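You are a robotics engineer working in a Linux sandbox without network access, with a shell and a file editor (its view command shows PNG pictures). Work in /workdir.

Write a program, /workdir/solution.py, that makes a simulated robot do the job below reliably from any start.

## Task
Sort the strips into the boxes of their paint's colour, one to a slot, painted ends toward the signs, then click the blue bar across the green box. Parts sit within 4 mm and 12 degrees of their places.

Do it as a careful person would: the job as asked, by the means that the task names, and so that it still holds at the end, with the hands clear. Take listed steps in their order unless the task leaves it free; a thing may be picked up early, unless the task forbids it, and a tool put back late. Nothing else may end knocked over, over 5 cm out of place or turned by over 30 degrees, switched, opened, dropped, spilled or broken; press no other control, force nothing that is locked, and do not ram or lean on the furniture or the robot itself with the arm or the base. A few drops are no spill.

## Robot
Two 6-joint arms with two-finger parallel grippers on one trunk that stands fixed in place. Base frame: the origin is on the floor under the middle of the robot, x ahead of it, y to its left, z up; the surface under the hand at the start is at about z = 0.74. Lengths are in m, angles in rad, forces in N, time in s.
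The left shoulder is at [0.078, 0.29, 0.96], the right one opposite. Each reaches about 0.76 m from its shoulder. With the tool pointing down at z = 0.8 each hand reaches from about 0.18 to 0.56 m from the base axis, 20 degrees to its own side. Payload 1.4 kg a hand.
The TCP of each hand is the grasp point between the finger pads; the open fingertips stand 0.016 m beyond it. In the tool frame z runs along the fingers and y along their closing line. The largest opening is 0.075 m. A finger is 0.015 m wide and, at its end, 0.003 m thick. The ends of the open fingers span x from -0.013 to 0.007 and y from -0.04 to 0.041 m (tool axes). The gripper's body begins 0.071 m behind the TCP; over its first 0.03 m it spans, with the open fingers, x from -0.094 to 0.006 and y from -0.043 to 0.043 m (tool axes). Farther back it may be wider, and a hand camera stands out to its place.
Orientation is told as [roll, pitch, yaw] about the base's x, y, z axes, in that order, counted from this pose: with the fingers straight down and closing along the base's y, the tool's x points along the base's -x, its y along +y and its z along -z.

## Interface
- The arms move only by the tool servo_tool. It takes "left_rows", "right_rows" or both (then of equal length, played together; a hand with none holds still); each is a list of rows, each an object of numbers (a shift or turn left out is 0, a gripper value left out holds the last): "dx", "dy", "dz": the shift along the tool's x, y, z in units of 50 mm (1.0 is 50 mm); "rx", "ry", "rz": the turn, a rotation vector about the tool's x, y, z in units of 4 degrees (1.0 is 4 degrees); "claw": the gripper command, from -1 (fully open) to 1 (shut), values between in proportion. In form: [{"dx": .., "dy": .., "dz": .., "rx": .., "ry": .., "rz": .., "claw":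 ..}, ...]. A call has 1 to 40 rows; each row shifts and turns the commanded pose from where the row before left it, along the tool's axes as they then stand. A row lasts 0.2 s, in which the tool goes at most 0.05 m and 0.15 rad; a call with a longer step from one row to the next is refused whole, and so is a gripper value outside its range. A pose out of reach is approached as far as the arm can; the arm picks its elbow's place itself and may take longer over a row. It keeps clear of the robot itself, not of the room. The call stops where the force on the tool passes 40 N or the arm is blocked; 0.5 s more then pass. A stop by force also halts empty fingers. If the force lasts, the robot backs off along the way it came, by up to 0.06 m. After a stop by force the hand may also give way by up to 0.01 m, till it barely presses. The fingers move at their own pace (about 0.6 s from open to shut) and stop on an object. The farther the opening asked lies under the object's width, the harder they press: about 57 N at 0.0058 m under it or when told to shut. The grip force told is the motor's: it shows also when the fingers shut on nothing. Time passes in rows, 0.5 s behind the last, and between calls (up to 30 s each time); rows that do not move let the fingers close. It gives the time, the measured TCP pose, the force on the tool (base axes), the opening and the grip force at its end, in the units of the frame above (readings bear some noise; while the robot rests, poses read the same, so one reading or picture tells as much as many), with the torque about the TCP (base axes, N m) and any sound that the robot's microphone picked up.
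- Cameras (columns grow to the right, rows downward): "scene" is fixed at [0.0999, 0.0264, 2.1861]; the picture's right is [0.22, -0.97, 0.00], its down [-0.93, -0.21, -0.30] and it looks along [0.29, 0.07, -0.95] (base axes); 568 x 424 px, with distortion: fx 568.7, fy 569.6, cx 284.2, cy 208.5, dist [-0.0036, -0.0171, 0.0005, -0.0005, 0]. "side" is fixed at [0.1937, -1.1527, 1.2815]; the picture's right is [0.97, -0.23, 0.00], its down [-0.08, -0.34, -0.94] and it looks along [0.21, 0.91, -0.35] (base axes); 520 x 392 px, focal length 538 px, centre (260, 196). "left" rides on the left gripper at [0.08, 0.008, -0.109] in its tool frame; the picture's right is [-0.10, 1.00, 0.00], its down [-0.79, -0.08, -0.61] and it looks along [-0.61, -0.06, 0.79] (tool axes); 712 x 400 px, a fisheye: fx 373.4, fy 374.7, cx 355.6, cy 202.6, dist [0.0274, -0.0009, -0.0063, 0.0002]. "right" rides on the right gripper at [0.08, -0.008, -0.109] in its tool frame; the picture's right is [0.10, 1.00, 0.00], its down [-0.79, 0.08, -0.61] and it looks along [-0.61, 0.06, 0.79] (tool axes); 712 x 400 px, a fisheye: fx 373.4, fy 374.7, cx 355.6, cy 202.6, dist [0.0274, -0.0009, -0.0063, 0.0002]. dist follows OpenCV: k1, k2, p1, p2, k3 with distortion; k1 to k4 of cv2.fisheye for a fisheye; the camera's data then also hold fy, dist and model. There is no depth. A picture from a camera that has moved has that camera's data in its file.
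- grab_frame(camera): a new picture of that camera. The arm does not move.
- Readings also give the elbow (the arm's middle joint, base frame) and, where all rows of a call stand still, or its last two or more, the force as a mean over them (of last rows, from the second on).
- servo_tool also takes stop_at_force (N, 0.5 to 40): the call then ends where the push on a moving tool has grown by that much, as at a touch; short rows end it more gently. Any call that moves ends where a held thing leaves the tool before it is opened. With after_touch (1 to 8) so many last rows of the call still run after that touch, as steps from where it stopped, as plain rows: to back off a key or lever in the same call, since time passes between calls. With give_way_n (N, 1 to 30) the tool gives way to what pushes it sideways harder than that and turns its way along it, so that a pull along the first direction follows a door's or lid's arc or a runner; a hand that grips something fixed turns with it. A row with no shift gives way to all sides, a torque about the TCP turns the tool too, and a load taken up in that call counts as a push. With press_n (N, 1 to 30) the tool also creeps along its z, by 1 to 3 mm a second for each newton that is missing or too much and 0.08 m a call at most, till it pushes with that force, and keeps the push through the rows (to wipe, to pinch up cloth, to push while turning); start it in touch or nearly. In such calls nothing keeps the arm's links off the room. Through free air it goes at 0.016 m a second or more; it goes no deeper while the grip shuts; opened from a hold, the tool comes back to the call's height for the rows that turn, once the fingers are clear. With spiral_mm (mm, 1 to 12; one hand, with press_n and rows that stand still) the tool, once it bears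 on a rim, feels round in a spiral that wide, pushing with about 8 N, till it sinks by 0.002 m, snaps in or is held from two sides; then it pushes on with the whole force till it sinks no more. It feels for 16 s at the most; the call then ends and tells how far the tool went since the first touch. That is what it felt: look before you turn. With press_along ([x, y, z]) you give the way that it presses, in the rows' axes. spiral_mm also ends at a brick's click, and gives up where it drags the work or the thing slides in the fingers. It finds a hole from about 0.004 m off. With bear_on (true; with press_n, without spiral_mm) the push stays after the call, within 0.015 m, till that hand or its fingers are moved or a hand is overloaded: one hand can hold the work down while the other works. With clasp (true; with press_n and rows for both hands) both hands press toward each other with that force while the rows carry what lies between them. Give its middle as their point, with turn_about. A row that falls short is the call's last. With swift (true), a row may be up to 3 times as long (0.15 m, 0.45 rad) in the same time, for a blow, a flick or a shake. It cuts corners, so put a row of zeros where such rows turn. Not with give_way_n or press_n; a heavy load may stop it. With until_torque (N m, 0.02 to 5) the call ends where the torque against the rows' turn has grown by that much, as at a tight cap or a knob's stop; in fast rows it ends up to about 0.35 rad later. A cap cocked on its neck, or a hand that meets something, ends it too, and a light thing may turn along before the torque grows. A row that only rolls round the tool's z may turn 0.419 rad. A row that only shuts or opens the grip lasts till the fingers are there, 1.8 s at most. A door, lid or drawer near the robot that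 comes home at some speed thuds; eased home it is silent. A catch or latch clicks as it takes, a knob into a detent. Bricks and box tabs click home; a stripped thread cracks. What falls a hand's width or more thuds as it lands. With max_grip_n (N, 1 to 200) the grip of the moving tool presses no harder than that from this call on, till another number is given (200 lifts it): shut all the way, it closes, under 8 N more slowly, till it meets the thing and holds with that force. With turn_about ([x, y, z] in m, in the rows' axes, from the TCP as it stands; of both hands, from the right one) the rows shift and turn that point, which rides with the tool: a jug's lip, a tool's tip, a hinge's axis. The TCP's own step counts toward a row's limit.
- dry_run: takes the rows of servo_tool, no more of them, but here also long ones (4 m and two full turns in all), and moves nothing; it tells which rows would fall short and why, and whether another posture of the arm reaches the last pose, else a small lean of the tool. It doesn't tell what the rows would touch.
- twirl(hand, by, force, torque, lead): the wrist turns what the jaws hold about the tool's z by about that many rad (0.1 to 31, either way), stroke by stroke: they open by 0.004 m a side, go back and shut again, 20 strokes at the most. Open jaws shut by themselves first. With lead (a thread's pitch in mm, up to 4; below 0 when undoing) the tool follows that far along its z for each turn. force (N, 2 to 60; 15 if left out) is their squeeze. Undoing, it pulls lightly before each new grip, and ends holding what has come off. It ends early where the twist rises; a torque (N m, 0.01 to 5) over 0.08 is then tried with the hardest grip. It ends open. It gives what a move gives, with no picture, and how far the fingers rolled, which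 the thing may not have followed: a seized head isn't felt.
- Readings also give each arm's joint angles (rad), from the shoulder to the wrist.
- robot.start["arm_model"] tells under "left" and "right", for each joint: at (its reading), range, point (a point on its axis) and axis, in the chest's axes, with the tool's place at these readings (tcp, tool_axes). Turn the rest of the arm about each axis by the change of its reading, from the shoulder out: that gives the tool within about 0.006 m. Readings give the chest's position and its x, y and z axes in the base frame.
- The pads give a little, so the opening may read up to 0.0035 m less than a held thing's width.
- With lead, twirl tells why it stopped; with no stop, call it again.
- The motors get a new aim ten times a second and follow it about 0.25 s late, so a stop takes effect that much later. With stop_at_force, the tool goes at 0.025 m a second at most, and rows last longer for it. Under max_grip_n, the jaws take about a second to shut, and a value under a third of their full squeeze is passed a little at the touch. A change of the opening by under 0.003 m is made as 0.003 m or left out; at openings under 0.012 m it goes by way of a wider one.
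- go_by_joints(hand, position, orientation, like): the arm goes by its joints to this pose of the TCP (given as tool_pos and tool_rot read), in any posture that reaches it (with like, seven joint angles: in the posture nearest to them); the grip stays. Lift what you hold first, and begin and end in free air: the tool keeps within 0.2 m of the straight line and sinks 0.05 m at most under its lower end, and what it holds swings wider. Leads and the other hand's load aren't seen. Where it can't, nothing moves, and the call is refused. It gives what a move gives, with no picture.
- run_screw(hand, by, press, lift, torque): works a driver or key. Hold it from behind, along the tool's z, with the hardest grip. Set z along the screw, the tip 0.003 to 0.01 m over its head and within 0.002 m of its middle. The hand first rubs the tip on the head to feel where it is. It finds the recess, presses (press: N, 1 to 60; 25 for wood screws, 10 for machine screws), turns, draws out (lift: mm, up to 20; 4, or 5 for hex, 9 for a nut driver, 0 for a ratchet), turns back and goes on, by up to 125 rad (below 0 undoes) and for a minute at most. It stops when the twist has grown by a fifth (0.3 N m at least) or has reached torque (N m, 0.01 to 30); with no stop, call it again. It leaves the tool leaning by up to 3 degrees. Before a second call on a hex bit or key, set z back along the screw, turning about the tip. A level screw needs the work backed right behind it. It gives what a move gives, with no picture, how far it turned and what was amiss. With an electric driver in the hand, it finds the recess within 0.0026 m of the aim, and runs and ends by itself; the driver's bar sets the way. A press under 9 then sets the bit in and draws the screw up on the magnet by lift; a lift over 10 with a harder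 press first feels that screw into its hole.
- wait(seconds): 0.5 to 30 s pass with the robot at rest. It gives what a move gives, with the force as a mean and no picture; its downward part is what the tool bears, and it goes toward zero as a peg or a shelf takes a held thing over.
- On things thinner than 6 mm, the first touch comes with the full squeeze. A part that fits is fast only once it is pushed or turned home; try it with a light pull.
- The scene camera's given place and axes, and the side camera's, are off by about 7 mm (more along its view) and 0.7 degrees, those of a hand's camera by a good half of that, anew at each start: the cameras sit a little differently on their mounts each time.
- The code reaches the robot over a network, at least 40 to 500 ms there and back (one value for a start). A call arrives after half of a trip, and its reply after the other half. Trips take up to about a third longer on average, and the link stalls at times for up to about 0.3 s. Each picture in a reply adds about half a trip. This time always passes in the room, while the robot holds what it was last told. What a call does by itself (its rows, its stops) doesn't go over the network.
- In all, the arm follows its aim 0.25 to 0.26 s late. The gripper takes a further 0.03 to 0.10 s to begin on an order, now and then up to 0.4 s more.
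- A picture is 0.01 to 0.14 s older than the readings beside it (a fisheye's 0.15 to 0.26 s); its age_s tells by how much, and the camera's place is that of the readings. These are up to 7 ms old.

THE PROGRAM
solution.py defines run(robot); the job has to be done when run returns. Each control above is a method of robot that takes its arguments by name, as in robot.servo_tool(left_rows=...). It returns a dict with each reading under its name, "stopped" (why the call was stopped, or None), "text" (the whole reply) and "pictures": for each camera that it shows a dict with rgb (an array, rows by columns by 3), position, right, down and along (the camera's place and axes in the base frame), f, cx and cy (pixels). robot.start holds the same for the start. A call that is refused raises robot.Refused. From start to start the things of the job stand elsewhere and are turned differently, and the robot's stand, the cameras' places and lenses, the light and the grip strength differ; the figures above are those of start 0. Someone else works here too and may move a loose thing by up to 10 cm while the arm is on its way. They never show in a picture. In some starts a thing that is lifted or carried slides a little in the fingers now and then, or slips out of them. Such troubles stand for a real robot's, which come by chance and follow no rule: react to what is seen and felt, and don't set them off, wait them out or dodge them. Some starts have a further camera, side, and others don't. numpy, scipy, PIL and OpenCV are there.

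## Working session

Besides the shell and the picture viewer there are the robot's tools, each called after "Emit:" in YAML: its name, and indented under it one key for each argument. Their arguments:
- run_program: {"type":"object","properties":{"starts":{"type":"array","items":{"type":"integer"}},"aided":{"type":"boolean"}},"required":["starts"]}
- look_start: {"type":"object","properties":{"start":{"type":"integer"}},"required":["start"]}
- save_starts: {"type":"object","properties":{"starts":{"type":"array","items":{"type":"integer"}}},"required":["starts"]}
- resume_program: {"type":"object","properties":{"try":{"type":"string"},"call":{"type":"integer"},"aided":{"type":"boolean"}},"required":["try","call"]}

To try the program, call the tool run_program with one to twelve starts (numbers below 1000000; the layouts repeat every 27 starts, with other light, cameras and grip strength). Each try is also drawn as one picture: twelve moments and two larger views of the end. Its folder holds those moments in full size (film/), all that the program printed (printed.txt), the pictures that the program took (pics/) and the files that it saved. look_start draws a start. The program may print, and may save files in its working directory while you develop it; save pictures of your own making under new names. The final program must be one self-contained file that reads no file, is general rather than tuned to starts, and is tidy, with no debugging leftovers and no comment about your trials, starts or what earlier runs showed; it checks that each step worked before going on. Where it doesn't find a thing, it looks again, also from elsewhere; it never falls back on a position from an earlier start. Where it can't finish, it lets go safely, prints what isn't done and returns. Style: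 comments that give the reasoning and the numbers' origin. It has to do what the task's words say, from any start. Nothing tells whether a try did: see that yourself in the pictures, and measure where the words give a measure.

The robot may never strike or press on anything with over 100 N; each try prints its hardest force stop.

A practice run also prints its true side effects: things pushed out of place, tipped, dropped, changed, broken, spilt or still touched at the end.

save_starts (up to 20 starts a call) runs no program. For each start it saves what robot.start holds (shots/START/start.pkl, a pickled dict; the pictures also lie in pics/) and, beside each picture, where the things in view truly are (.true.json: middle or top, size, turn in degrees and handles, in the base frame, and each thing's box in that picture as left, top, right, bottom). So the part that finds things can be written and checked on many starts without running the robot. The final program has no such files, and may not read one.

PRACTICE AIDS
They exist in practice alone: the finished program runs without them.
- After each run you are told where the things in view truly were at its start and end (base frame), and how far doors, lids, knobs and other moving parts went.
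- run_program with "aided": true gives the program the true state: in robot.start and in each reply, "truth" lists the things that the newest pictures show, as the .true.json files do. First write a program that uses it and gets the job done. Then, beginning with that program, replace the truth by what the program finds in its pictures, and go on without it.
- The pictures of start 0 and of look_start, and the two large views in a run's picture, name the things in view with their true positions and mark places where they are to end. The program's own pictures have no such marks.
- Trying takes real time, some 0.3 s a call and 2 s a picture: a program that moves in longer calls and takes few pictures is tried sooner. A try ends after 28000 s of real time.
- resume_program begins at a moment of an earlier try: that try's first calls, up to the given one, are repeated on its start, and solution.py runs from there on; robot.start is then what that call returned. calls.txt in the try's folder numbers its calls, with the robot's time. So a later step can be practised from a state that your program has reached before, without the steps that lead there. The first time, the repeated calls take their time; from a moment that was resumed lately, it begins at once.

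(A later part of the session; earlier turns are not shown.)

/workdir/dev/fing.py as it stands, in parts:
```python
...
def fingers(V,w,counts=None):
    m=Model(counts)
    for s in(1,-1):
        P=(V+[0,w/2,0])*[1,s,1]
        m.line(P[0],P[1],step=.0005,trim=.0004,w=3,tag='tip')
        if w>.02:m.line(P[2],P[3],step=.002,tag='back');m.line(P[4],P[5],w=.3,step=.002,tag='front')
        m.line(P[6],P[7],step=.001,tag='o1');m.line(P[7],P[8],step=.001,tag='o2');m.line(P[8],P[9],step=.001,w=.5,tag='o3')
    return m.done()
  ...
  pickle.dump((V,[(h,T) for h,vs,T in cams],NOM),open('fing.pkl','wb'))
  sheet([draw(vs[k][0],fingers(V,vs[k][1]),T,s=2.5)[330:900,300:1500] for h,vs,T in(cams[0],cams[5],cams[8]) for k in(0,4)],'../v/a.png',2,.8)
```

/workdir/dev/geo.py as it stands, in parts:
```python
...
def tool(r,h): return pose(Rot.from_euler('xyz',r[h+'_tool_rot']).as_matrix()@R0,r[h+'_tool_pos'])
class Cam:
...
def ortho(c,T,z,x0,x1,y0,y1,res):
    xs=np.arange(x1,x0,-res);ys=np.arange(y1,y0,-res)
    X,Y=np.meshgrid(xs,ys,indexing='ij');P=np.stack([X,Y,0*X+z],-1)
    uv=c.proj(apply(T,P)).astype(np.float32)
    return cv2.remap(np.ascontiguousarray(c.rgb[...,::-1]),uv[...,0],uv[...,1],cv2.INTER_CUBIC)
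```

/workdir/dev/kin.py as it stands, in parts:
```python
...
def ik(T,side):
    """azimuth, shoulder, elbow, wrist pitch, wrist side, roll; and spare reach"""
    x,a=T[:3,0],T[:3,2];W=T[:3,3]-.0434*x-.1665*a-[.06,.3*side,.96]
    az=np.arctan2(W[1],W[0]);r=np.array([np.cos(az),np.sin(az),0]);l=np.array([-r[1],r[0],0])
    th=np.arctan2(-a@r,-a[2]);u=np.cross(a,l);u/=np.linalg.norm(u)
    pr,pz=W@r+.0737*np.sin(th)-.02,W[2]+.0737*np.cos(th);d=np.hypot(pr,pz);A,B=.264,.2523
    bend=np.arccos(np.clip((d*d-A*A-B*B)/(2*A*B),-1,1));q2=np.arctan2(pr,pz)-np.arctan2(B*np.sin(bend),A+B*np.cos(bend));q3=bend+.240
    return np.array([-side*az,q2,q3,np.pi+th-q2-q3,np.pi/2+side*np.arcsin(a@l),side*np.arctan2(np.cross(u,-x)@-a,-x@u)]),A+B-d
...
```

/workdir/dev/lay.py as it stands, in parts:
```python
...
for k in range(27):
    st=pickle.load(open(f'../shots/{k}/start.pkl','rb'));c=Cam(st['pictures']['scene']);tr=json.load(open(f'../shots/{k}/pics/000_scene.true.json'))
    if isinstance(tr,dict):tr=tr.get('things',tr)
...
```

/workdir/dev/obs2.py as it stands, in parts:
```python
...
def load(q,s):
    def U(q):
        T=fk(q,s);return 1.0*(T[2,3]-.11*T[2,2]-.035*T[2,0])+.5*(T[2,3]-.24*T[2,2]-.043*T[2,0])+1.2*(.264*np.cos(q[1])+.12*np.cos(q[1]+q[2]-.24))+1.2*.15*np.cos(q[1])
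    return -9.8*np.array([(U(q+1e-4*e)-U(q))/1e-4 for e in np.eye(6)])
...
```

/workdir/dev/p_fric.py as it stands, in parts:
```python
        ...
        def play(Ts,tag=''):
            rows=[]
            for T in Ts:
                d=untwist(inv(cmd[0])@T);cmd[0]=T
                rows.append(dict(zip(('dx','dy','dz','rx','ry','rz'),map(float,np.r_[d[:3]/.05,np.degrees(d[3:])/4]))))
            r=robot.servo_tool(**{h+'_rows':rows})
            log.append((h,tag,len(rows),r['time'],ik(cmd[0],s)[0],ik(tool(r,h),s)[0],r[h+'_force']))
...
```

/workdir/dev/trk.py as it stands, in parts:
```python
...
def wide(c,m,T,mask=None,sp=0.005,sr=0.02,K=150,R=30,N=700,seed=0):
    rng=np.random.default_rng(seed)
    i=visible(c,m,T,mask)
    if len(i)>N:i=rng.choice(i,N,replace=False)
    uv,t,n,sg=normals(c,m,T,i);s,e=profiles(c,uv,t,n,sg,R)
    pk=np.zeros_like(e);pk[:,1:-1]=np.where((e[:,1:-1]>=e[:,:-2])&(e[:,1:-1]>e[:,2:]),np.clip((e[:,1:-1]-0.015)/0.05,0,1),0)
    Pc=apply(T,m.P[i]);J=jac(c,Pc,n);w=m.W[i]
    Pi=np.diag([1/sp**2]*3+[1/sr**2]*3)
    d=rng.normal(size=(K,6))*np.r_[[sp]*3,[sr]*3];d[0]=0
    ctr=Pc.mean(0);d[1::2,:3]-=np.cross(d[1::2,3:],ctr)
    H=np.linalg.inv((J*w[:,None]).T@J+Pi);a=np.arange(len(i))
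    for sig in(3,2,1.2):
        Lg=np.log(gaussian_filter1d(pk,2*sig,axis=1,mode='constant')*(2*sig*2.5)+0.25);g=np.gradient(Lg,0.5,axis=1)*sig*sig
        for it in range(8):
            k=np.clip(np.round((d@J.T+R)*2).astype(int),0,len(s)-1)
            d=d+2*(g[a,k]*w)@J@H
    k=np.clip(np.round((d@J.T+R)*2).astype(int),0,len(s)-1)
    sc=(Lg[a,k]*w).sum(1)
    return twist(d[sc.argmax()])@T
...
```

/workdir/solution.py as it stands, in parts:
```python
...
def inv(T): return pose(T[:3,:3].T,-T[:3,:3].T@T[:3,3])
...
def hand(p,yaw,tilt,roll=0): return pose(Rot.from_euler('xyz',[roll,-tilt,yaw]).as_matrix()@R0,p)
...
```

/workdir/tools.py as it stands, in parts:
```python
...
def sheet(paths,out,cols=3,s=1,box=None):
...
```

```bash
mkdir -p /workdir/src; cd /workdir/src; df -h /workdir | tail -1; ls ../runs/005_start2/pics | head -4; cat ../runs/005_start2/pics/$(ls ../runs/005_start2/pics | grep json | sed -n 8p) | head -c 600
cat > a_geo.py <<'E'
"""Sort the strips into their boxes, then click the blue bar across the green box.

The arm's readings are off by millimetres and degrees, and a slot leaves 2 mm of play.  So every
fine move is steered by the hand's own camera: the edges of a known shape (fingers, rack, boxes,
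strip, bar) are fitted to the picture, which gives that thing's pose relative to the fingers.

Poses are 4 x 4 matrices in metres.  Shapes are given in millimetres, as measured in hand-camera
pictures.  A strip's and the bar's x runs along them, z is up.
"""
import cv2
import numpy as np
from scipy.ndimage import gaussian_filter1d
from scipy.optimize import least_squares
from scipy.spatial.transform import Rotation

MM = 0.001
DEG = np.pi / 180
TABLE = 0.74


# ---------------------------------------------------------------------------------- geometry

def pose(rotation=np.eye(3), position=(0, 0, 0)):
    result = np.eye(4)
    result[:3, :3], result[:3, 3] = rotation, position
    return result


def shift(x=0.0, y=0.0, z=0.0):
    return pose(position=(x, y, z))


def turn(roll=0.0, pitch=0.0, yaw=0.0):
    return pose(Rotation.from_euler("xyz", [roll, pitch, yaw]).as_matrix())


def inverse(frame):
    return pose(frame[:3, :3].T, -frame[:3, :3].T @ frame[:3, 3])


def carry(frame, points):
    return np.asarray(points) @ frame[:3, :3].T + frame[:3, 3]


def from_step(step):
    """A pose from six numbers: a shift and a rotation vector."""
    return pose(Rotation.from_rotvec(step[3:]).as_matrix(), step[:3])


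def to_step(frame):
    return np.r_[frame[:3, 3], Rotation.from_matrix(frame[:3, :3]).as_rotvec()]


def heading(frame):
    return np.arctan2(frame[1, 0], frame[0, 0])


def wrapped(angle):
    return (angle + np.pi) % (2 * np.pi) - np.pi


def between(start, end, length, angle):
    """Poses on the straight way from start (left out) to end, in steps of at most this size."""
    step = to_step(inverse(start) @ end)
    count = int(max(np.linalg.norm(step[:3]) / length, np.linalg.norm(step[3:]) / angle)) + 1
    return [start @ from_step(step * (i + 1) / count) for i in range(count)]


# ---------------------------------------------------------------------------------- kinematics

DOWN = pose(np.diag([-1.0, 1.0, -1.0]))  # the tool with its fingers straight down
# Link lengths and joint ranges from robot.start["arm_model"].  The joints are counted here as:
# swing, shoulder, elbow (0 is straight), wrist pitch, wrist side and wrist roll.
SHOULDER = np.array([0.06, 0.30, 0.96])
SHOULDER_OUT, UPPER_ARM, FOREARM, WRIST = 0.020, 0.264, 0.2523, 0.0737
WRIST_TO_TCP = np.array([0.0434, 0.0, 0.1665])
# The ranges are cut by 0.04 rad, and the elbow stays bent by 0.2 rad, which costs 3 mm of reach.
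LOWEST = np.array([-2.5, -1.49, 0.20, -1.25, -1.49, -2.02])
HIGHEST = np.array([2.5, 2.02, 2.77, 1.73, 1.49, 2.02])


def joints_for(tool, side):
    """The joint angles for a tool pose, and the reach to spare (negative if out of reach)."""
    along = tool[:3, 2]
    wrist = carry(tool, -WRIST_TO_TCP) - SHOULDER * [1, side, 1]
    swing = np.arctan2(wrist[1], wrist[0])
    outward = np.array([np.cos(swing), np.sin(swing), 0])
    across = np.array([-outward[1], outward[0], 0])
    pitch = np.arctan2(-along @ outward, -along[2])
    out = wrist @ outward + WRIST * np.sin(pitch) - SHOULDER_OUT
    up = wrist[2] + WRIST * np.cos(pitch)
    span = np.hypot(out, up)
    elbow = np.arccos(np.clip((span ** 2 - UPPER_ARM ** 2 - FOREARM ** 2)
                              / (2 * UPPER_ARM * FOREARM), -1, 1))
    shoulder = np.arctan2(out, up) - np.arctan2(FOREARM * np.sin(elbow),
                                                UPPER_ARM + FOREARM * np.cos(elbow))
    ahead = np.cross(along, across)
    roll = np.arctan2(-ahead @ tool[:3, 1], -ahead @ tool[:3, 0])
    angles = [swing, shoulder, elbow, np.pi + pitch - shoulder - elbow,
              np.arcsin(np.clip(along @ across, -1, 1)), roll]
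    return np.array(angles), UPPER_ARM + FOREARM - span


def tool_for(angles, side):
    swing, shoulder, elbow, wrist, lean, roll = angles
    pitch = shoulder + elbow + wrist - np.pi
    links = np.array([UPPER_ARM, FOREARM, -WRIST])
    slopes = [shoulder, shoulder + elbow, pitch]
    return (shift(*SHOULDER * [1, side, 1]) @ turn(yaw=swing)
            @ shift(SHOULDER_OUT + links @ np.sin(slopes), 0, links @ np.cos(slopes))
            @ turn(lean, pitch) @ turn(yaw=roll) @ DOWN @ shift(*WRIST_TO_TCP))


def tilted(tilt, roll=0.0):
    """The tool with its fingers leaning ahead by tilt, and rolled about the line ahead."""
    return turn(roll=roll) @ turn(pitch=-tilt) @ DOWN

E
cat > /tmp/a.py <<'E'
import sys;sys.path+=['/workdir/src','/workdir/dev']
from a_geo import *
import kin
for s in(1,-1):
    T=shift(.45,.1,.8)@turn(yaw=.7)@tilted(.3,.2);q,sp=joints_for(T,s);print(q,kin.ik(T,s)[0],abs(tool_for(q,s)-T).max())
E
python /tmp/a.py
```

```text
/dev/vda        252G  2.1G   80G   3% /
000_left.json
000_left.png
000_right.json
000_right.png
{"position": [0.3591, 0.0753, 0.922], "right": [0.0887, 0.9957, 0.0254], "down": [0.6123, -0.0746, 0.7871], "along": [0.7856, -0.0543, -0.6163], "f": 373.4, "cx": 355.6, "cy": 202.6, "fy": 374.7, "dist": [0.0274, -0.0009, -0.0063, 0.0002], "model": "fisheye", "age_s": 0.193}[-0.5174  0.9342  0.9385  1.3497  0.35    1.2014] [0.5174 0.9342 1.1785 1.1097 1.9208 1.2014] 3.0531133177191805e-16
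[ 0.7375  1.2909  0.2574  1.2809  0.1796 -0.0961] [0.7375 1.2909 0.4974 1.0409 1.3912 0.0961] 2.220446049250313e-16
```

```bash
cd /workdir/src; cat > b_vision.py <<'E'

# ---------------------------------------------------------------------------------- pictures

class View:
    """A picture, its lens and the camera's pose."""

    def __init__(self, picture, camera=None):
        self.rgb = picture["rgb"]
        self.image = cv2.GaussianBlur(self.rgb.astype(np.float32), (0, 0), 0.5)
        self.focal = np.array([picture["f"], picture.get("fy", picture["f"])])
        self.centre = np.array([picture["cx"], picture["cy"]])
        self.dist = np.array(picture.get("dist", [0.0] * 5))
        self.fisheye = picture.get("model") == "fisheye"
        if camera is None:
            axes = np.array([picture["right"], picture["down"], picture["along"]]).T
            camera = pose(Rotation.from_matrix(axes).as_matrix(), picture["position"])
        self.camera = camera
        self.blind = np.zeros(self.rgb.shape[:2], bool)  # where the hand itself is in the way

    def project(self, points):
        """Pixels of points in the camera's frame, by OpenCV's lens models."""
        flat, depth, k = points[..., :2], points[..., 2:], self.dist
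        if self.fisheye:
            radius = np.linalg.norm(flat, axis=-1, keepdims=True) + 1e-12
            angle = np.arctan2(radius, depth)
            flat = flat / radius * angle * np.polyval([*k[::-1], 1], angle ** 2)
        else:
            flat = flat / np.maximum(depth, 1e-3)
            square = np.minimum((flat ** 2).sum(-1, keepdims=True), 1.5)
            flat = flat * np.polyval([k[4], k[1], k[0], 1], square)
        return flat * self.focal + self.centre

    def pixels(self, frame, points):
        return self.project(carry(inverse(self.camera) @ frame, points))

    def shows(self, frame, points):
        """Which of the points lie in the picture and not behind the hand."""
        pixels = np.round(self.pixels(frame, points)).astype(int)
        limit = np.array(self.blind.shape[::-1]) - 4
        inside = ((pixels > 3) & (pixels < limit)).all(-1)
        ahead = carry(inverse(self.camera) @ frame, points)[..., 2] > 0.02
        pixels = np.clip(pixels, 0, limit)
        return inside & ahead & ~self.blind[pixels[..., 1], pixels[..., 0]]

    def colours(self):
        """Masks of the job's colours, after taking out the colour cast that the greys show."""
        image = self.image
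        top = image.max(2)
        grey = (top - image.min(2) < 0.25 * top) & (top > 30) & (top < 200)
        cast = np.median(image[grey], 0) if grey.any() else np.ones(3)
        balanced = (image * cast.mean() / cast / 255).astype(np.float32)
        hue, rich, light = cv2.split(cv2.cvtColor(balanced, cv2.COLOR_RGB2HSV))
        hue = (hue + 60) % 360 - 60
        return {name: ((hue > h0) & (hue < h1) & (rich > r0) & (rich <= r1) & (light > 0.07))
                .astype(np.float32) for name, (h0, h1, r0, r1) in HUES.items()}


# Hue (degrees) and saturation of each material, with room for the cameras' differences.
HUES = {"yellow": (38, 68, 0.55, 1), "green": (95, 165, 0.30, 1), "red": (-20, 9, 0.55, 1),
        "brown": (2, 32, 0.22, 0.65), "blue": (205, 245, 0.42, 1)}


def sample(image, pixels):
    """The image's values at a two-dimensional array of pixels."""
    pixels = pixels.astype(np.float32)
    return cv2.remap(image, pixels[..., 0], pixels[..., 1], cv2.INTER_LINEAR)


class Shape:
    """Sample points along a thing's straight edges, and the blocks that can hide them."""

    def __init__(self):
        # A row holds a point, the edge's direction, the side that is lighter, and a weight.
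        self.rows = np.zeros((0, 10))
        self.blocks = np.zeros((0, 2, 3))

    def edge(self, start, end, lighter=(0, 0, 0), weight=1.0, spacing=4.0):
        start, way = np.array(start, float), np.subtract(end, start)
        length = np.linalg.norm(way)
        count = max(1, round(length / spacing))
        parts = 0.5 + ((np.arange(count) + 0.5) / count - 0.5) * max(0.5, 1 - 1.6 / length)
        rest = np.tile([*way / length, *lighter, weight], (count, 1))
        self.rows = np.r_[self.rows, np.c_[(start + parts[:, None] * way) * MM, rest]]

    def face(self, x0, x1, y0, y1, z, sides="xXyY", lighter=1, **style):
        """Edges of a level face, which is lit from above; lighter=-1 if it is a hole in one."""
        for side, start, end, inward in (("x", (x0, y0, z), (x0, y1, z), (lighter, 0, 0)),
                                         ("X", (x1, y0, z), (x1, y1, z), (-lighter, 0, 0)),
                                         ("y", (x0, y0, z), (x1, y0, z), (0, lighter, 0)),
                                         ("Y", (x0, y1, z), (x1, y1, z), (0, -lighter, 0))):
            if side in sides:
                self.edge(start, end, inward, **style)

    def block(self, x0, x1, y0, y1, z0, z1):
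        # Shrunk a little, so that it doesn't hide its own edges.
        corners = np.array([[x0, y0, z0], [x1, y1, z1]]) + [[0.3], [-0.3]]
        self.blocks = np.r_[self.blocks, corners[None] * MM]

    def seen(self, view, frame):
        """The rows that the view can show with the thing at this pose."""
        rows = self.rows[view.shows(frame, self.rows[:, :3])]
        points = rows[:, None, :3]
        sight = (inverse(frame) @ view.camera)[:3, 3] - points + 1e-9
        low, high = (self.blocks[:, 0] - points) / sight, (self.blocks[:, 1] - points) / sight
        enter, leave = np.minimum(low, high).max(2), np.maximum(low, high).min(2)
        return rows[~((enter < leave) & (leave > 0) & (enter < 1)).any(1)]


class Crossings:
    """The picture's edge strength on short lines across each visible sample point of a shape."""

    def __init__(self, view, shape, frame, reach):
        rows = shape.seen(view, frame)
        if len(rows) < 8:  # too little in view: a weightless stand-in keeps the sums defined
            rows = shape.rows[:8] * np.r_[np.ones(9), 0]
        self.view, self.points, self.weight = view, rows[:, :3], rows[:, 9]
        self.pixels = view.pixels(frame, self.points)
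        along = view.pixels(frame, self.points + 1e-4 * rows[:, 3:6]) - self.pixels
        along /= np.linalg.norm(along, axis=1, keepdims=True) + 1e-12
        self.normal = along[:, ::-1] * [-1, 1]
        lighter = np.sign(self.across(frame, self.points + 1e-4 * rows[:, 6:9]))
        steps = np.arange(-reach - 1, reach + 1.01, 0.5)
        line = self.pixels[:, None] + steps[:, None] * self.normal[:, None]
        colour = sum(sample(view.image, line + k * along[:, None]) for k in (-1.2, 0, 1.2)) / 3
        light = colour.max(2)
        slope = np.linalg.norm(colour[:, 4:] - colour[:, :-4], axis=2) / 2
        wrong_way = (light[:, 4:] - light[:, :-4]) * lighter[:, None] < 0
        self.steps = steps[2:-2]
        self.slope = np.where(wrong_way, 0.25, 1) * slope / (light.mean(1, keepdims=True) + 30)
        middle = self.slope[:, 1:-1]
        is_peak = (middle >= self.slope[:, :-2]) & (middle > self.slope[:, 2:])
        self.peaks = np.pad(middle * is_peak, ((0, 0), (1, 1)))

    def across(self, frame, points):
        return ((self.view.pixels(frame, points) - self.pixels) * self.normal).sum(1)

    def gains(self, frame):
        """How far each point moves across its edge for a small step of the thing."""
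        now = self.across(frame, self.points)
        gain = np.stack([(self.across(frame, self.points + 1e-5 * axis) - now) / 1e-5
                         for axis in np.eye(3)], 1)
        return np.c_[gain, np.cross(self.points, gain)]

    def nearest(self):
        """For each point the offset of the best edge near it, and how much to trust that."""
        nearness = np.exp(-(self.steps / self.steps[-1]) ** 2)
        k = np.argmax(np.sqrt(self.peaks) * nearness, 1).clip(1, len(self.steps) - 2)
        i = np.arange(len(k))
        before, at, after = (self.slope[i, k + j] for j in (-1, 0, 1))
        fraction = np.clip((before - after) / np.minimum(before - 2 * at + after, -1e-9), -1, 1)
        return self.steps[k] + fraction / 4, self.weight * clearness(self.peaks[i, k])

    def share(self, within=1.0):
        """The share of the points that have an edge within so many pixels."""
        offset, trust = self.nearest()
        return trust[abs(offset) < within].sum() / (self.weight.sum() + 1e-9)


def clearness(slope):
    """0 for the slope that grain gives, 1 for a plain edge."""
    return np.clip((slope - 0.015) / 0.05, 0, 1)


def spread(position, angle):
    return np.repeat([position * MM, angle * DEG], 3)


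def fit(view, shape, guess, doubt):
    """The thing's pose near a guess, and the share of its edges that are found there.

    doubt holds how far the guess may be off, along and about the thing's axes.  Many poses within
    it climb toward the picture's edges; the best one is then refined by least squares.
    """
    reach = 30
    cut = Crossings(view, shape, guess, reach)
    gains, stiffness = cut.gains(guess), np.diag(1 / doubt ** 2)
    pull = gains @ np.linalg.inv(gains.T * cut.weight @ gains + stiffness)
    steps = np.random.default_rng(0).normal(size=(150, 6)) * doubt
    steps[0] = 0

    def at(table):
        columns = np.round(2 * (steps @ gains.T + reach)).astype(int).clip(0, 4 * reach)
        return table[np.arange(len(gains)), columns] * cut.weight

    for blur in (3, 2, 1.2):
        smeared = gaussian_filter1d(clearness(cut.peaks), 2 * blur, axis=1, mode="constant")
        merit = np.log(5 * blur * smeared + 0.25)
        uphill = np.gradient(merit, 0.5, axis=1) * blur ** 2
        for _ in range(8):
            steps = steps + 2 * at(uphill) @ pull
    best = np.argmax(at(merit).sum(1) - ((steps / doubt) ** 2).sum(1) / 2)
    return refine(view, shape, guess @ from_step(steps[best]), guess, doubt)


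def refine(view, shape, frame, guess, doubt, reaches=(5, 3, 2, 2)):
    stiffness = np.diag(0.3 / doubt ** 2)  # an edge is good to about half a pixel
    for reach in reaches:
        cut = Crossings(view, shape, frame, reach)
        offset, trust = cut.nearest()
        for _ in range(3):
            miss, gains = cut.across(frame, cut.points) - offset, cut.gains(frame)
            weighted = gains.T * trust / (1 + (4 * miss / reach) ** 2)
            strain = stiffness @ to_step(inverse(guess) @ frame)
            frame = frame @ from_step(-np.linalg.solve(weighted @ gains + stiffness,
                                                       weighted @ miss + strain))
    return frame, Crossings(view, shape, frame, 2).share()


def search(view, shape, guess):
    """As fit, for a guess that is centimetres and degrees off: sweeps the shape over 100 pixels."""
    image = cv2.GaussianBlur(view.image, (0, 0), 1.4)
    dx, dy = cv2.Sobel(image, -1, 1, 0) / 8, cv2.Sobel(image, -1, 0, 1) / 8
    edges = np.stack([np.linalg.norm(dx * np.cos(a) + dy * np.sin(a), axis=2)
                      for a in np.arange(8) * np.pi / 8]) / (image.max(2) + 30)
    edges = np.minimum(edges, 0.06)
    edges -= 0.7 * edges.mean(0)
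    cut = Crossings(view, shape, guess, 1)
    points, normal = carry(inverse(view.camera) @ guess, cut.points[::3]), cut.normal[::3]
    way = np.round(np.arctan2(normal[:, 1], normal[:, 0]) * 8 / np.pi).astype(int) % 8
    sweep = np.mgrid[-50:51:2.5, -50:51:2.5].reshape(2, -1).T / view.focal[0]
    found = []
    for twist in (-0.06, -0.03, 0, 0.03, 0.06):
        turns = Rotation.from_rotvec(np.c_[sweep, np.full(len(sweep), twist)]).as_matrix()
        pixels = view.project(points @ turns.transpose(0, 2, 1)).round().astype(int)
        pixels = pixels.clip(0, np.array(view.blind.shape[::-1]) - 1)
        best = np.argmax(edges[way, pixels[..., 1], pixels[..., 0]] @ cut.weight[::3])
        turned = view.camera @ pose(turns[best]) @ inverse(view.camera) @ guess
        found.append(fit(view, shape, turned, spread(7, 1.5)))
    return max(found, key=lambda result: result[1])


def spot(view, patches, height, yaws, area):
    """Find a level pattern of coloured patches: its pose, good to a centimetre, and its score.

    A patch is (colour, half length, y from, y to); the 20 mm around it count against it.
    """
    cell = 3 * MM
    x, y = np.mgrid[area[0]:area[1]:cell, area[2]:area[3]:cell]
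    ground = np.stack([x, y, np.full_like(x, TABLE + height * MM)], -1)
    pixels, shown = view.pixels(np.eye(4), ground), view.shows(np.eye(4), ground)
    colours = view.colours()
    maps = [sample(colours[patch[0]], pixels) * shown for patch in patches]
    size = max(np.hypot(length, max(-y0, y1)) for _, length, y0, y1 in patches) // 3 + 10
    u, v = np.mgrid[-size:size + 1, -size:size + 1] * 3
    best = (None, -np.inf)
    for yaw in yaws:
        along, aside = u * np.cos(yaw) + v * np.sin(yaw), v * np.cos(yaw) - u * np.sin(yaw)
        score = 0
        for ground_map, (_, length, y0, y1) in zip(maps, patches):
            outside = np.maximum.reduce([abs(along) - length, y0 - aside, aside - y1]) / 3
            patch, around = np.clip(0.5 - outside, 0, 1), np.clip(7 - outside, 0, 1)
            kernel = (2 * patch - around) / patch.sum() / len(patches)
            score = score + cv2.filter2D(ground_map, -1, kernel, borderType=cv2.BORDER_CONSTANT)
        peak = np.unravel_index(np.argmax(score), score.shape)
        if score[peak] > best[1]:
            best = (shift(x[peak], y[peak], TABLE) @ turn(yaw=yaw), score[peak])
    return best

E
cat > c_shapes.py <<'E'

# ---------------------------------------------------------------------------------- the things

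HALF_STRIP, STRIP_HEIGHT, PAINT = 86, 12, 45
PITCH, COMB = 22, 56  # from slot to slot, and from the middle to each of the two combs
RACK_SLOTS = (3.5 - np.arange(8)) * PITCH
RACK_SEAT = 26  # height of a strip's middle in a rack
BOXES = {"yellow": (163, 4), "green": (0, 8), "red": (-163, 4)}  # y of the middle, slots
BOX_SLOTS = {colour: y + ((count - 1) / 2 - np.arange(count)) * PITCH
             for colour, (y, count) in BOXES.items()}
BOX_FOOT = 5.5  # the boxes' frame lies this far above the table, in their mounting plate
BOX_SEAT, RIM, NOTCH, SIGN = 21, 35, 27.3, 60
BOX_PATCHES = [(colour, 90, y - 11 * count - 10, y + 11 * count + 10)
               for colour, (y, count) in BOXES.items()]
RACK_PATCHES = [("brown", 80, -90, 90)]
BAR_PATCHES = [("blue", 101, -10, 10)]

# Corners of the finger at +y, counted from its inner face: the tip's edge, the inner face's back
# and front edges, the outer outline, and points that close its shadow in the picture.
FINGER = np.array([[5.6, 0, 16.5], [6.0, 2.1, 16.6], [-6.1, -0.4, 12.7], [-42.6, 1.6, -29.6],
                   [7.0, -0.3, 9.0], [7.8, 3.4, -57.9], [7.2, 3.0, 13.2], [7.4, 7.5, -12.7],
                   [7.6, 25.0, -55.0], [7.8, 24.8, -64.1], [7, 25, -90], [7, 0, -90],
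                   [-50, 0, -60], [-2, 0, 17]])


def finger_corners(opening):
    return [(FINGER + [0, opening / MM / 2, 0]) * [1, side, 1] for side in (1, -1)]


def finger_shape(opening):
    shape = Shape()
    for corner in finger_corners(opening):
        for start, end, weight, spacing in ((0, 1, 3, 0.5), (2, 3, 1, 2), (4, 5, 0.3, 2),
                                            (6, 7, 1, 1), (7, 8, 1, 1), (8, 9, 0.5, 1)):
            shape.edge(corner[start], corner[end], weight=weight, spacing=spacing)
    return shape


def finger_shadow(view, tool, opening):
    """The pixels that the fingers and the gripper's rail cover."""
    mask = np.zeros(view.blind.shape, np.uint8)
    for corners in finger_corners(opening):
        pixels = view.pixels(tool, corners * MM).round().astype(np.int32)
        for part in ([0, 1, 2, 3, 4, 5, 6, 7, 13], [3, 5, 7, 8, 9, 10, 11, 12]):
            cv2.fillConvexPoly(mask, cv2.convexHull(pixels[part]), 1)
    mask[int(view.pixels(tool, [7 * MM, 0, -60 * MM])[1]):] = 1
    return cv2.dilate(mask, np.ones((7, 7))) > 0


def add_combs(shape, slots, y0, y1, foot, top, mouth):
    for x in (-COMB, COMB):
        shape.block(x - 4, x + 4, y0, y1, 0, top - 4)
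        shape.edge((x - 4, y0, foot), (x - 4, y1, foot), (-1, 0, 0), weight=0.4)
        for start, end in zip(np.r_[slots + mouth, y0], np.r_[y1, slots - mouth]):
            shape.face(x - 4, x + 4, start, end, top, "xX")
            shape.face(x - 4, x + 4, start, end, top, "yY", spacing=3)


def add_strip(shape, y, z, ends=""):
    """A strip on edge.  Only its top shows well: the sides mirror what is around them."""
    top = z + STRIP_HEIGHT / 2
    shape.face(-HALF_STRIP, HALF_STRIP, y - 1.1, y + 1.1, top, "yY")
    shape.face(-HALF_STRIP, HALF_STRIP, y - 1.1, y + 1.1, top, ends, weight=2, spacing=0.5)
    shape.block(-HALF_STRIP, HALF_STRIP, y - 1.1, y + 1.1, top - STRIP_HEIGHT, top)


def strip_shape():
    shape = Shape()
    add_strip(shape, 0, 0, "xX")
    return shape


def rack_shape(filled):
    shape = Shape()
    shape.face(-94.7, 60, -92.2, 92.2, 8.6, "xyY", lighter=0)
    add_combs(shape, RACK_SLOTS, -91, 91, 8.6, 29.3, 3.45)
    for y in filled:
        add_strip(shape, y, RACK_SEAT)
    return shape


def boxes_shape(filled=()):
    shape = Shape()
    inner, outer = 88, 90.4
    for colour, (y, count) in BOXES.items():
        near, far = 11 * count + 7, 11 * count + 10.2
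        shape.face(-outer, outer, y - far, y + far, RIM, "xX")
        shape.face(-inner, inner, y - near, y + near, RIM, "xX", lighter=-1)
        walls = [(-inner, inner, RIM)]
        if colour == "green":
            walls = [(-inner, -12, RIM), (-10.5, 10.5, NOTCH), (12, inner, RIM)]
        for x0, x1, top in walls:
            for y0, y1 in ((y - far, y - near), (y + near, y + far)):
                shape.face(x0, x1, y0, y1, top, "yY")
                shape.block(x0, x1, y0, y1, 0, top)
        for x0, x1, top in ((-outer, -inner, RIM), (inner, outer, RIM), (-outer, outer, 4.4)):
            shape.block(x0, x1, y - far, y + far, 0, top)
        shape.face(-outer, outer, y - far, y + far, 2, lighter=0, weight=0.5)
        shape.face(-inner, inner, y - near, y + near, 4.4, weight=0.3)
        add_combs(shape, BOX_SLOTS[colour], y - near, y + near, 4.4, 24, 3.15)
        sign = [(outer, y + side * 42.25, z) for side, z in ((1, RIM), (1, SIGN), (-1, SIGN),
                                                             (-1, RIM))]
        for start, end in zip(sign, sign[1:]):
            shape.edge(start, end, weight=0.3)
        shape.block(outer, outer + 2, y - 42.25, y + 42.25, RIM, SIGN)
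    shape.face(-104, 104, -220.8, 220.8, 2, weight=0.5)
    for y in filled:
        add_strip(shape, y, BOX_SEAT)
    return shape

E
cat > d_arm.py <<'E'

# ---------------------------------------------------------------------------------- the arms

# How far each joint's aim has to lead it before it follows: the friction's dead band, in rad.
FRICTION = np.array([1.2, 4.5, 4.0, 8.0, 8.5, 8.5]) / 1000
WIDE_OPEN = 75 * MM


class Trouble(Exception):
    """A step did not work out."""


class Arm:
    """One arm and its camera.  Poses given to it and by it are true ones, not readings."""

    def __init__(self, robot, name):
        self.robot, self.name = robot, name
        self.side = 1 if name == "left" else -1
        self.offsets = np.zeros(6)  # true joint angles less the read ones
        self.droop = np.zeros(6)  # how far the joints rest short of their aim, friction apart
        self.lead = np.zeros(6)
        self.read(robot.start)
        self.aim = self.reading
        self.mount = inverse(self.reading) @ View(robot.start["pictures"][name]).camera
        self.held = None  # the pose of what it holds, in the tool's frame

    def read(self, reply):
        self.reply = reply
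        self.reading = (shift(*reply[self.name + "_tool_pos"])
                        @ turn(*reply[self.name + "_tool_rot"]) @ DOWN)
        self.angles = joints_for(self.reading, self.side)[0]
        self.opening = reply[self.name + "_opening"]

    @property
    def tool(self):
        return tool_for(self.angles + self.offsets, self.side)

    def angles_for(self, tool):
        return joints_for(tool, self.side)[0] - self.offsets

    def reaches(self, tool, spare=8 * MM):
        angles, left = joints_for(tool, self.side)
        angles = angles - self.offsets
        return left > spare and (angles > LOWEST).all() and (angles < HIGHEST).all()

    def look(self):
        picture = self.robot.grab_frame(camera=self.name)["pictures"][self.name]
        view = View(picture, self.tool @ self.mount)
        view.blind = finger_shadow(view, self.tool, self.opening)
        return view

    def play(self, aims, opening=None, **options):
        """Send a run of joint aims.  Returns False if the robot cut it short."""
        rows, last = [], self.aim
        for angles in aims:
            # Kept within the ranges, so that the robot's aim stays the one reckoned here.
            aim = tool_for(np.clip(angles, LOWEST, HIGHEST), self.side)
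            for goal in between(last, aim, 0.048, 0.14):
                step = to_step(inverse(last) @ goal) / np.repeat([0.05, 4 * DEG], 3)
                rows.append(dict(zip(("dx", "dy", "dz", "rx", "ry", "rz"), step.tolist())))
                last = goal
        if opening is not None:
            rows[0]["claw"] = float(1 - 2 * opening / WIDE_OPEN)
        self.aim = last
        for first in range(0, len(rows), 40):
            reply = self.robot.servo_tool(**{self.name + "_rows": rows[first:first + 40]},
                                          **options)
            self.read(reply)
            if reply["stopped"] or "out of reach" in reply["text"]:
                self.aim, self.lead, self.droop = self.reading, np.zeros(6), np.zeros(6)
                return False
        return True

    def move(self, *tools, speed=0.2, opening=None, rest=2, free=True, **options):
        """Go straight to each pose in turn (speed in m/s), with the aim leading by the friction."""
        aims, tool, angles = [], self.tool, self.angles
        for goal in tools:
            for step in between(tool, goal, speed / 5, min(0.12, 0.8 * speed)):
                wanted = np.clip(self.angles_for(step), LOWEST, HIGHEST)
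                self.lead = np.clip(self.lead + 4 * (wanted - angles), -FRICTION, FRICTION)
                angles = wanted
                aims.append(angles + self.lead + self.droop)
            aims.append(aims[-1])  # the arm follows 0.25 s late: let it reach the corner
            tool = goal
        done = self.play(aims + aims[-1:] * (rest - 1), opening, **options)
        if done and free:
            self.droop = np.clip(self.droop + 0.35 * (angles - self.angles), -0.03, 0.03)
        return done

    def grip(self, opening):
        rows = 4 if abs(opening - self.opening) > 20 * MM else 2
        self.play([joints_for(self.aim, self.side)[0]] * rows, opening)

    def miss(self, goal, points):
        """How far points of the tool's frame lie from where they would with the tool at goal."""
        return carry(self.tool, points) - carry(goal, points)

    def settle(self, goal, points, within, speed=0.04, tries=8):
        """Move until the points are this near their goals.  Stick and slip take a few tries."""
        for _ in range(tries):
            if (abs(self.miss(goal, points)) <= within).all():
                return True
            self.move(goal, speed=speed, rest=1)
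        return (abs(self.miss(goal, points)) <= within).all()

E
cd ../dev; cat > wrap.py <<'E'


# ---- development wrapper
import pickle as _pk, traceback as _tb
np.set_printoptions(precision=4, suppress=True, linewidth=200)
_LOG = []
_TXT = []
def note(*a):
    _TXT.append('[%d %.0f] ' % (_Proxy.npic, _Proxy.time) + ' '.join(str(np.round(x, 2)) if isinstance(x, (np.ndarray, float, np.floating)) else str(x) for x in a))
class _Proxy:
    npic = 0; time = 0
    def __init__(s, r):
        s._r = r; s.start = r.start; s.Refused = r.Refused; _LOG.append(('start', {}, r.start))
    def __getattr__(s, n):
        f = getattr(s._r, n)
        def g(**k):
            r = f(**k); d = dict(r)
            if d.get('pictures'):
                _Proxy.npic += 1
                d['pictures'] = {c: dict(p, rgb=cv2.imencode('.png', p['rgb'])[1]) for c, p in d['pictures'].items()}
            _Proxy.time = r.get('time', _Proxy.time)
            if r.get('stopped') or 'out of reach' in r.get('text', ''): note('STOP', r.get('stopped'), r['text'][:300])
            _LOG.append((n, k, d)); return r
        return g
_run = run
def run(robot):
    try:
        _run(_Proxy(robot))
    except BaseException:
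        note(_tb.format_exc()); print(_tb.format_exc()[-600:])
    finally:
        open('notes.txt', 'w').write('\n'.join(_TXT) + '\n'); _pk.dump(_LOG, open('log.pkl', 'wb'))
E
cat > ../build.sh <<'E'
#!/bin/bash
# build.sh [extra files]: the source parts plus the logging wrapper
cd /workdir; cat src/[a-z]_*.py "$@" dev/wrap.py > solution.py; python -c "import solution"
E
chmod +x ../build.sh; python - <<'E'
import pickle
st=pickle.load(open('/workdir/shots/0/start.pkl','rb'));print(st['text'][:300])
L=pickle.load(open('/workdir/runs/005_start1/log.pkl','rb'));print(L[19]['r']['text'][:900])
E
```

```text
time: 0.0
left_tool_pos: [0.3018, 0.1437, 0.9847]
left_tool_rot: [-0.008, -0.003, -0.011]
left_force: [-0.1, 1.0, 0.1]
left_moment: [-0.02, -0.01, -0.01]
left_opening: 0.0751
left_grasp_force: 0.0
left_joint angles: [0.499, 0.197, 0.0, 1.59, 1.347, 1.564, 0.489]
left_elbow: [0.123, 0.2658, 1.219]
ri
time: 66.4
left_tool_pos: [0.2526, 0.4594, 0.9798]
left_tool_rot: [-0.005, -0.009, 0.009]
left_force: [-1.1, -0.6, -1.2]
left_moment: [0.04, 0.02, 0.06]
left_opening: 0.075
left_grasp_force: 0.1
left_joint angles: [-0.599, 0.045, 0.0, 1.777, 1.314, 1.562, -0.59]
left_elbow: [0.0859, 0.318, 1.2241]
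right_tool_pos: [0.4443, 0.0483, 0.8871]
right_tool_rot: [0.01, -0.236, 0.003]
right_force: [-1.0, -0.5, 0.9]
right_moment: [0.02, 0.01, -0.01]
right_opening: 0.075
right_grasp_force: 0.1
right_joint angles: [0.728, 1.213, 0.0, 0.278, 1.466, 1.717, 0.71]
right_elbow: [0.2592, -0.122, 1.052]
right hand out of reach, approached as far as the arm can: row 1 (row 1: the arm can't take that pose from this posture; short by 0.024 m and 0.0 rad)
right joints allow a turn about the tool's z of: [1.222, 0.0]
chest position: [-0.0, -0.0001, 0.96]
chest axes: [[1.0, 0.0, 0.0], [0.0, 1.0, 0.0], [0.0, 0.0, 
```

```bash
cd /workdir/dev; cat > lay3.py <<'E'
from trk import *
import sys;sys.path.insert(0,'..');from tools import sheet
ims=[]
for k in range(27):
    st=pickle.load(open(f'../shots/{k}/start.pkl','rb'));c=Cam(st['pictures']['scene'])
    res=.003;im=ortho(c,inv(c.T),.74,.1,.62,-.6,.7,res);im=(255*(im/255.)**.6).astype(np.uint8)
    for x in(.2,.3,.4):cv2.line(im,(0,int((.62-x)/res)),(40,int((.62-x)/res)),(0,255,255),1);cv2.line(im,(210,int((.62-x)/res)),(250,int((.62-x)/res)),(0,255,255),1)
    cv2.putText(im,str(k),(5,25),0,.8,(255,255,255),2);ims.append(im)
sheet(ims,'../v/a.png',4,1)
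E
python lay3.py
```

```text
(no output)
```

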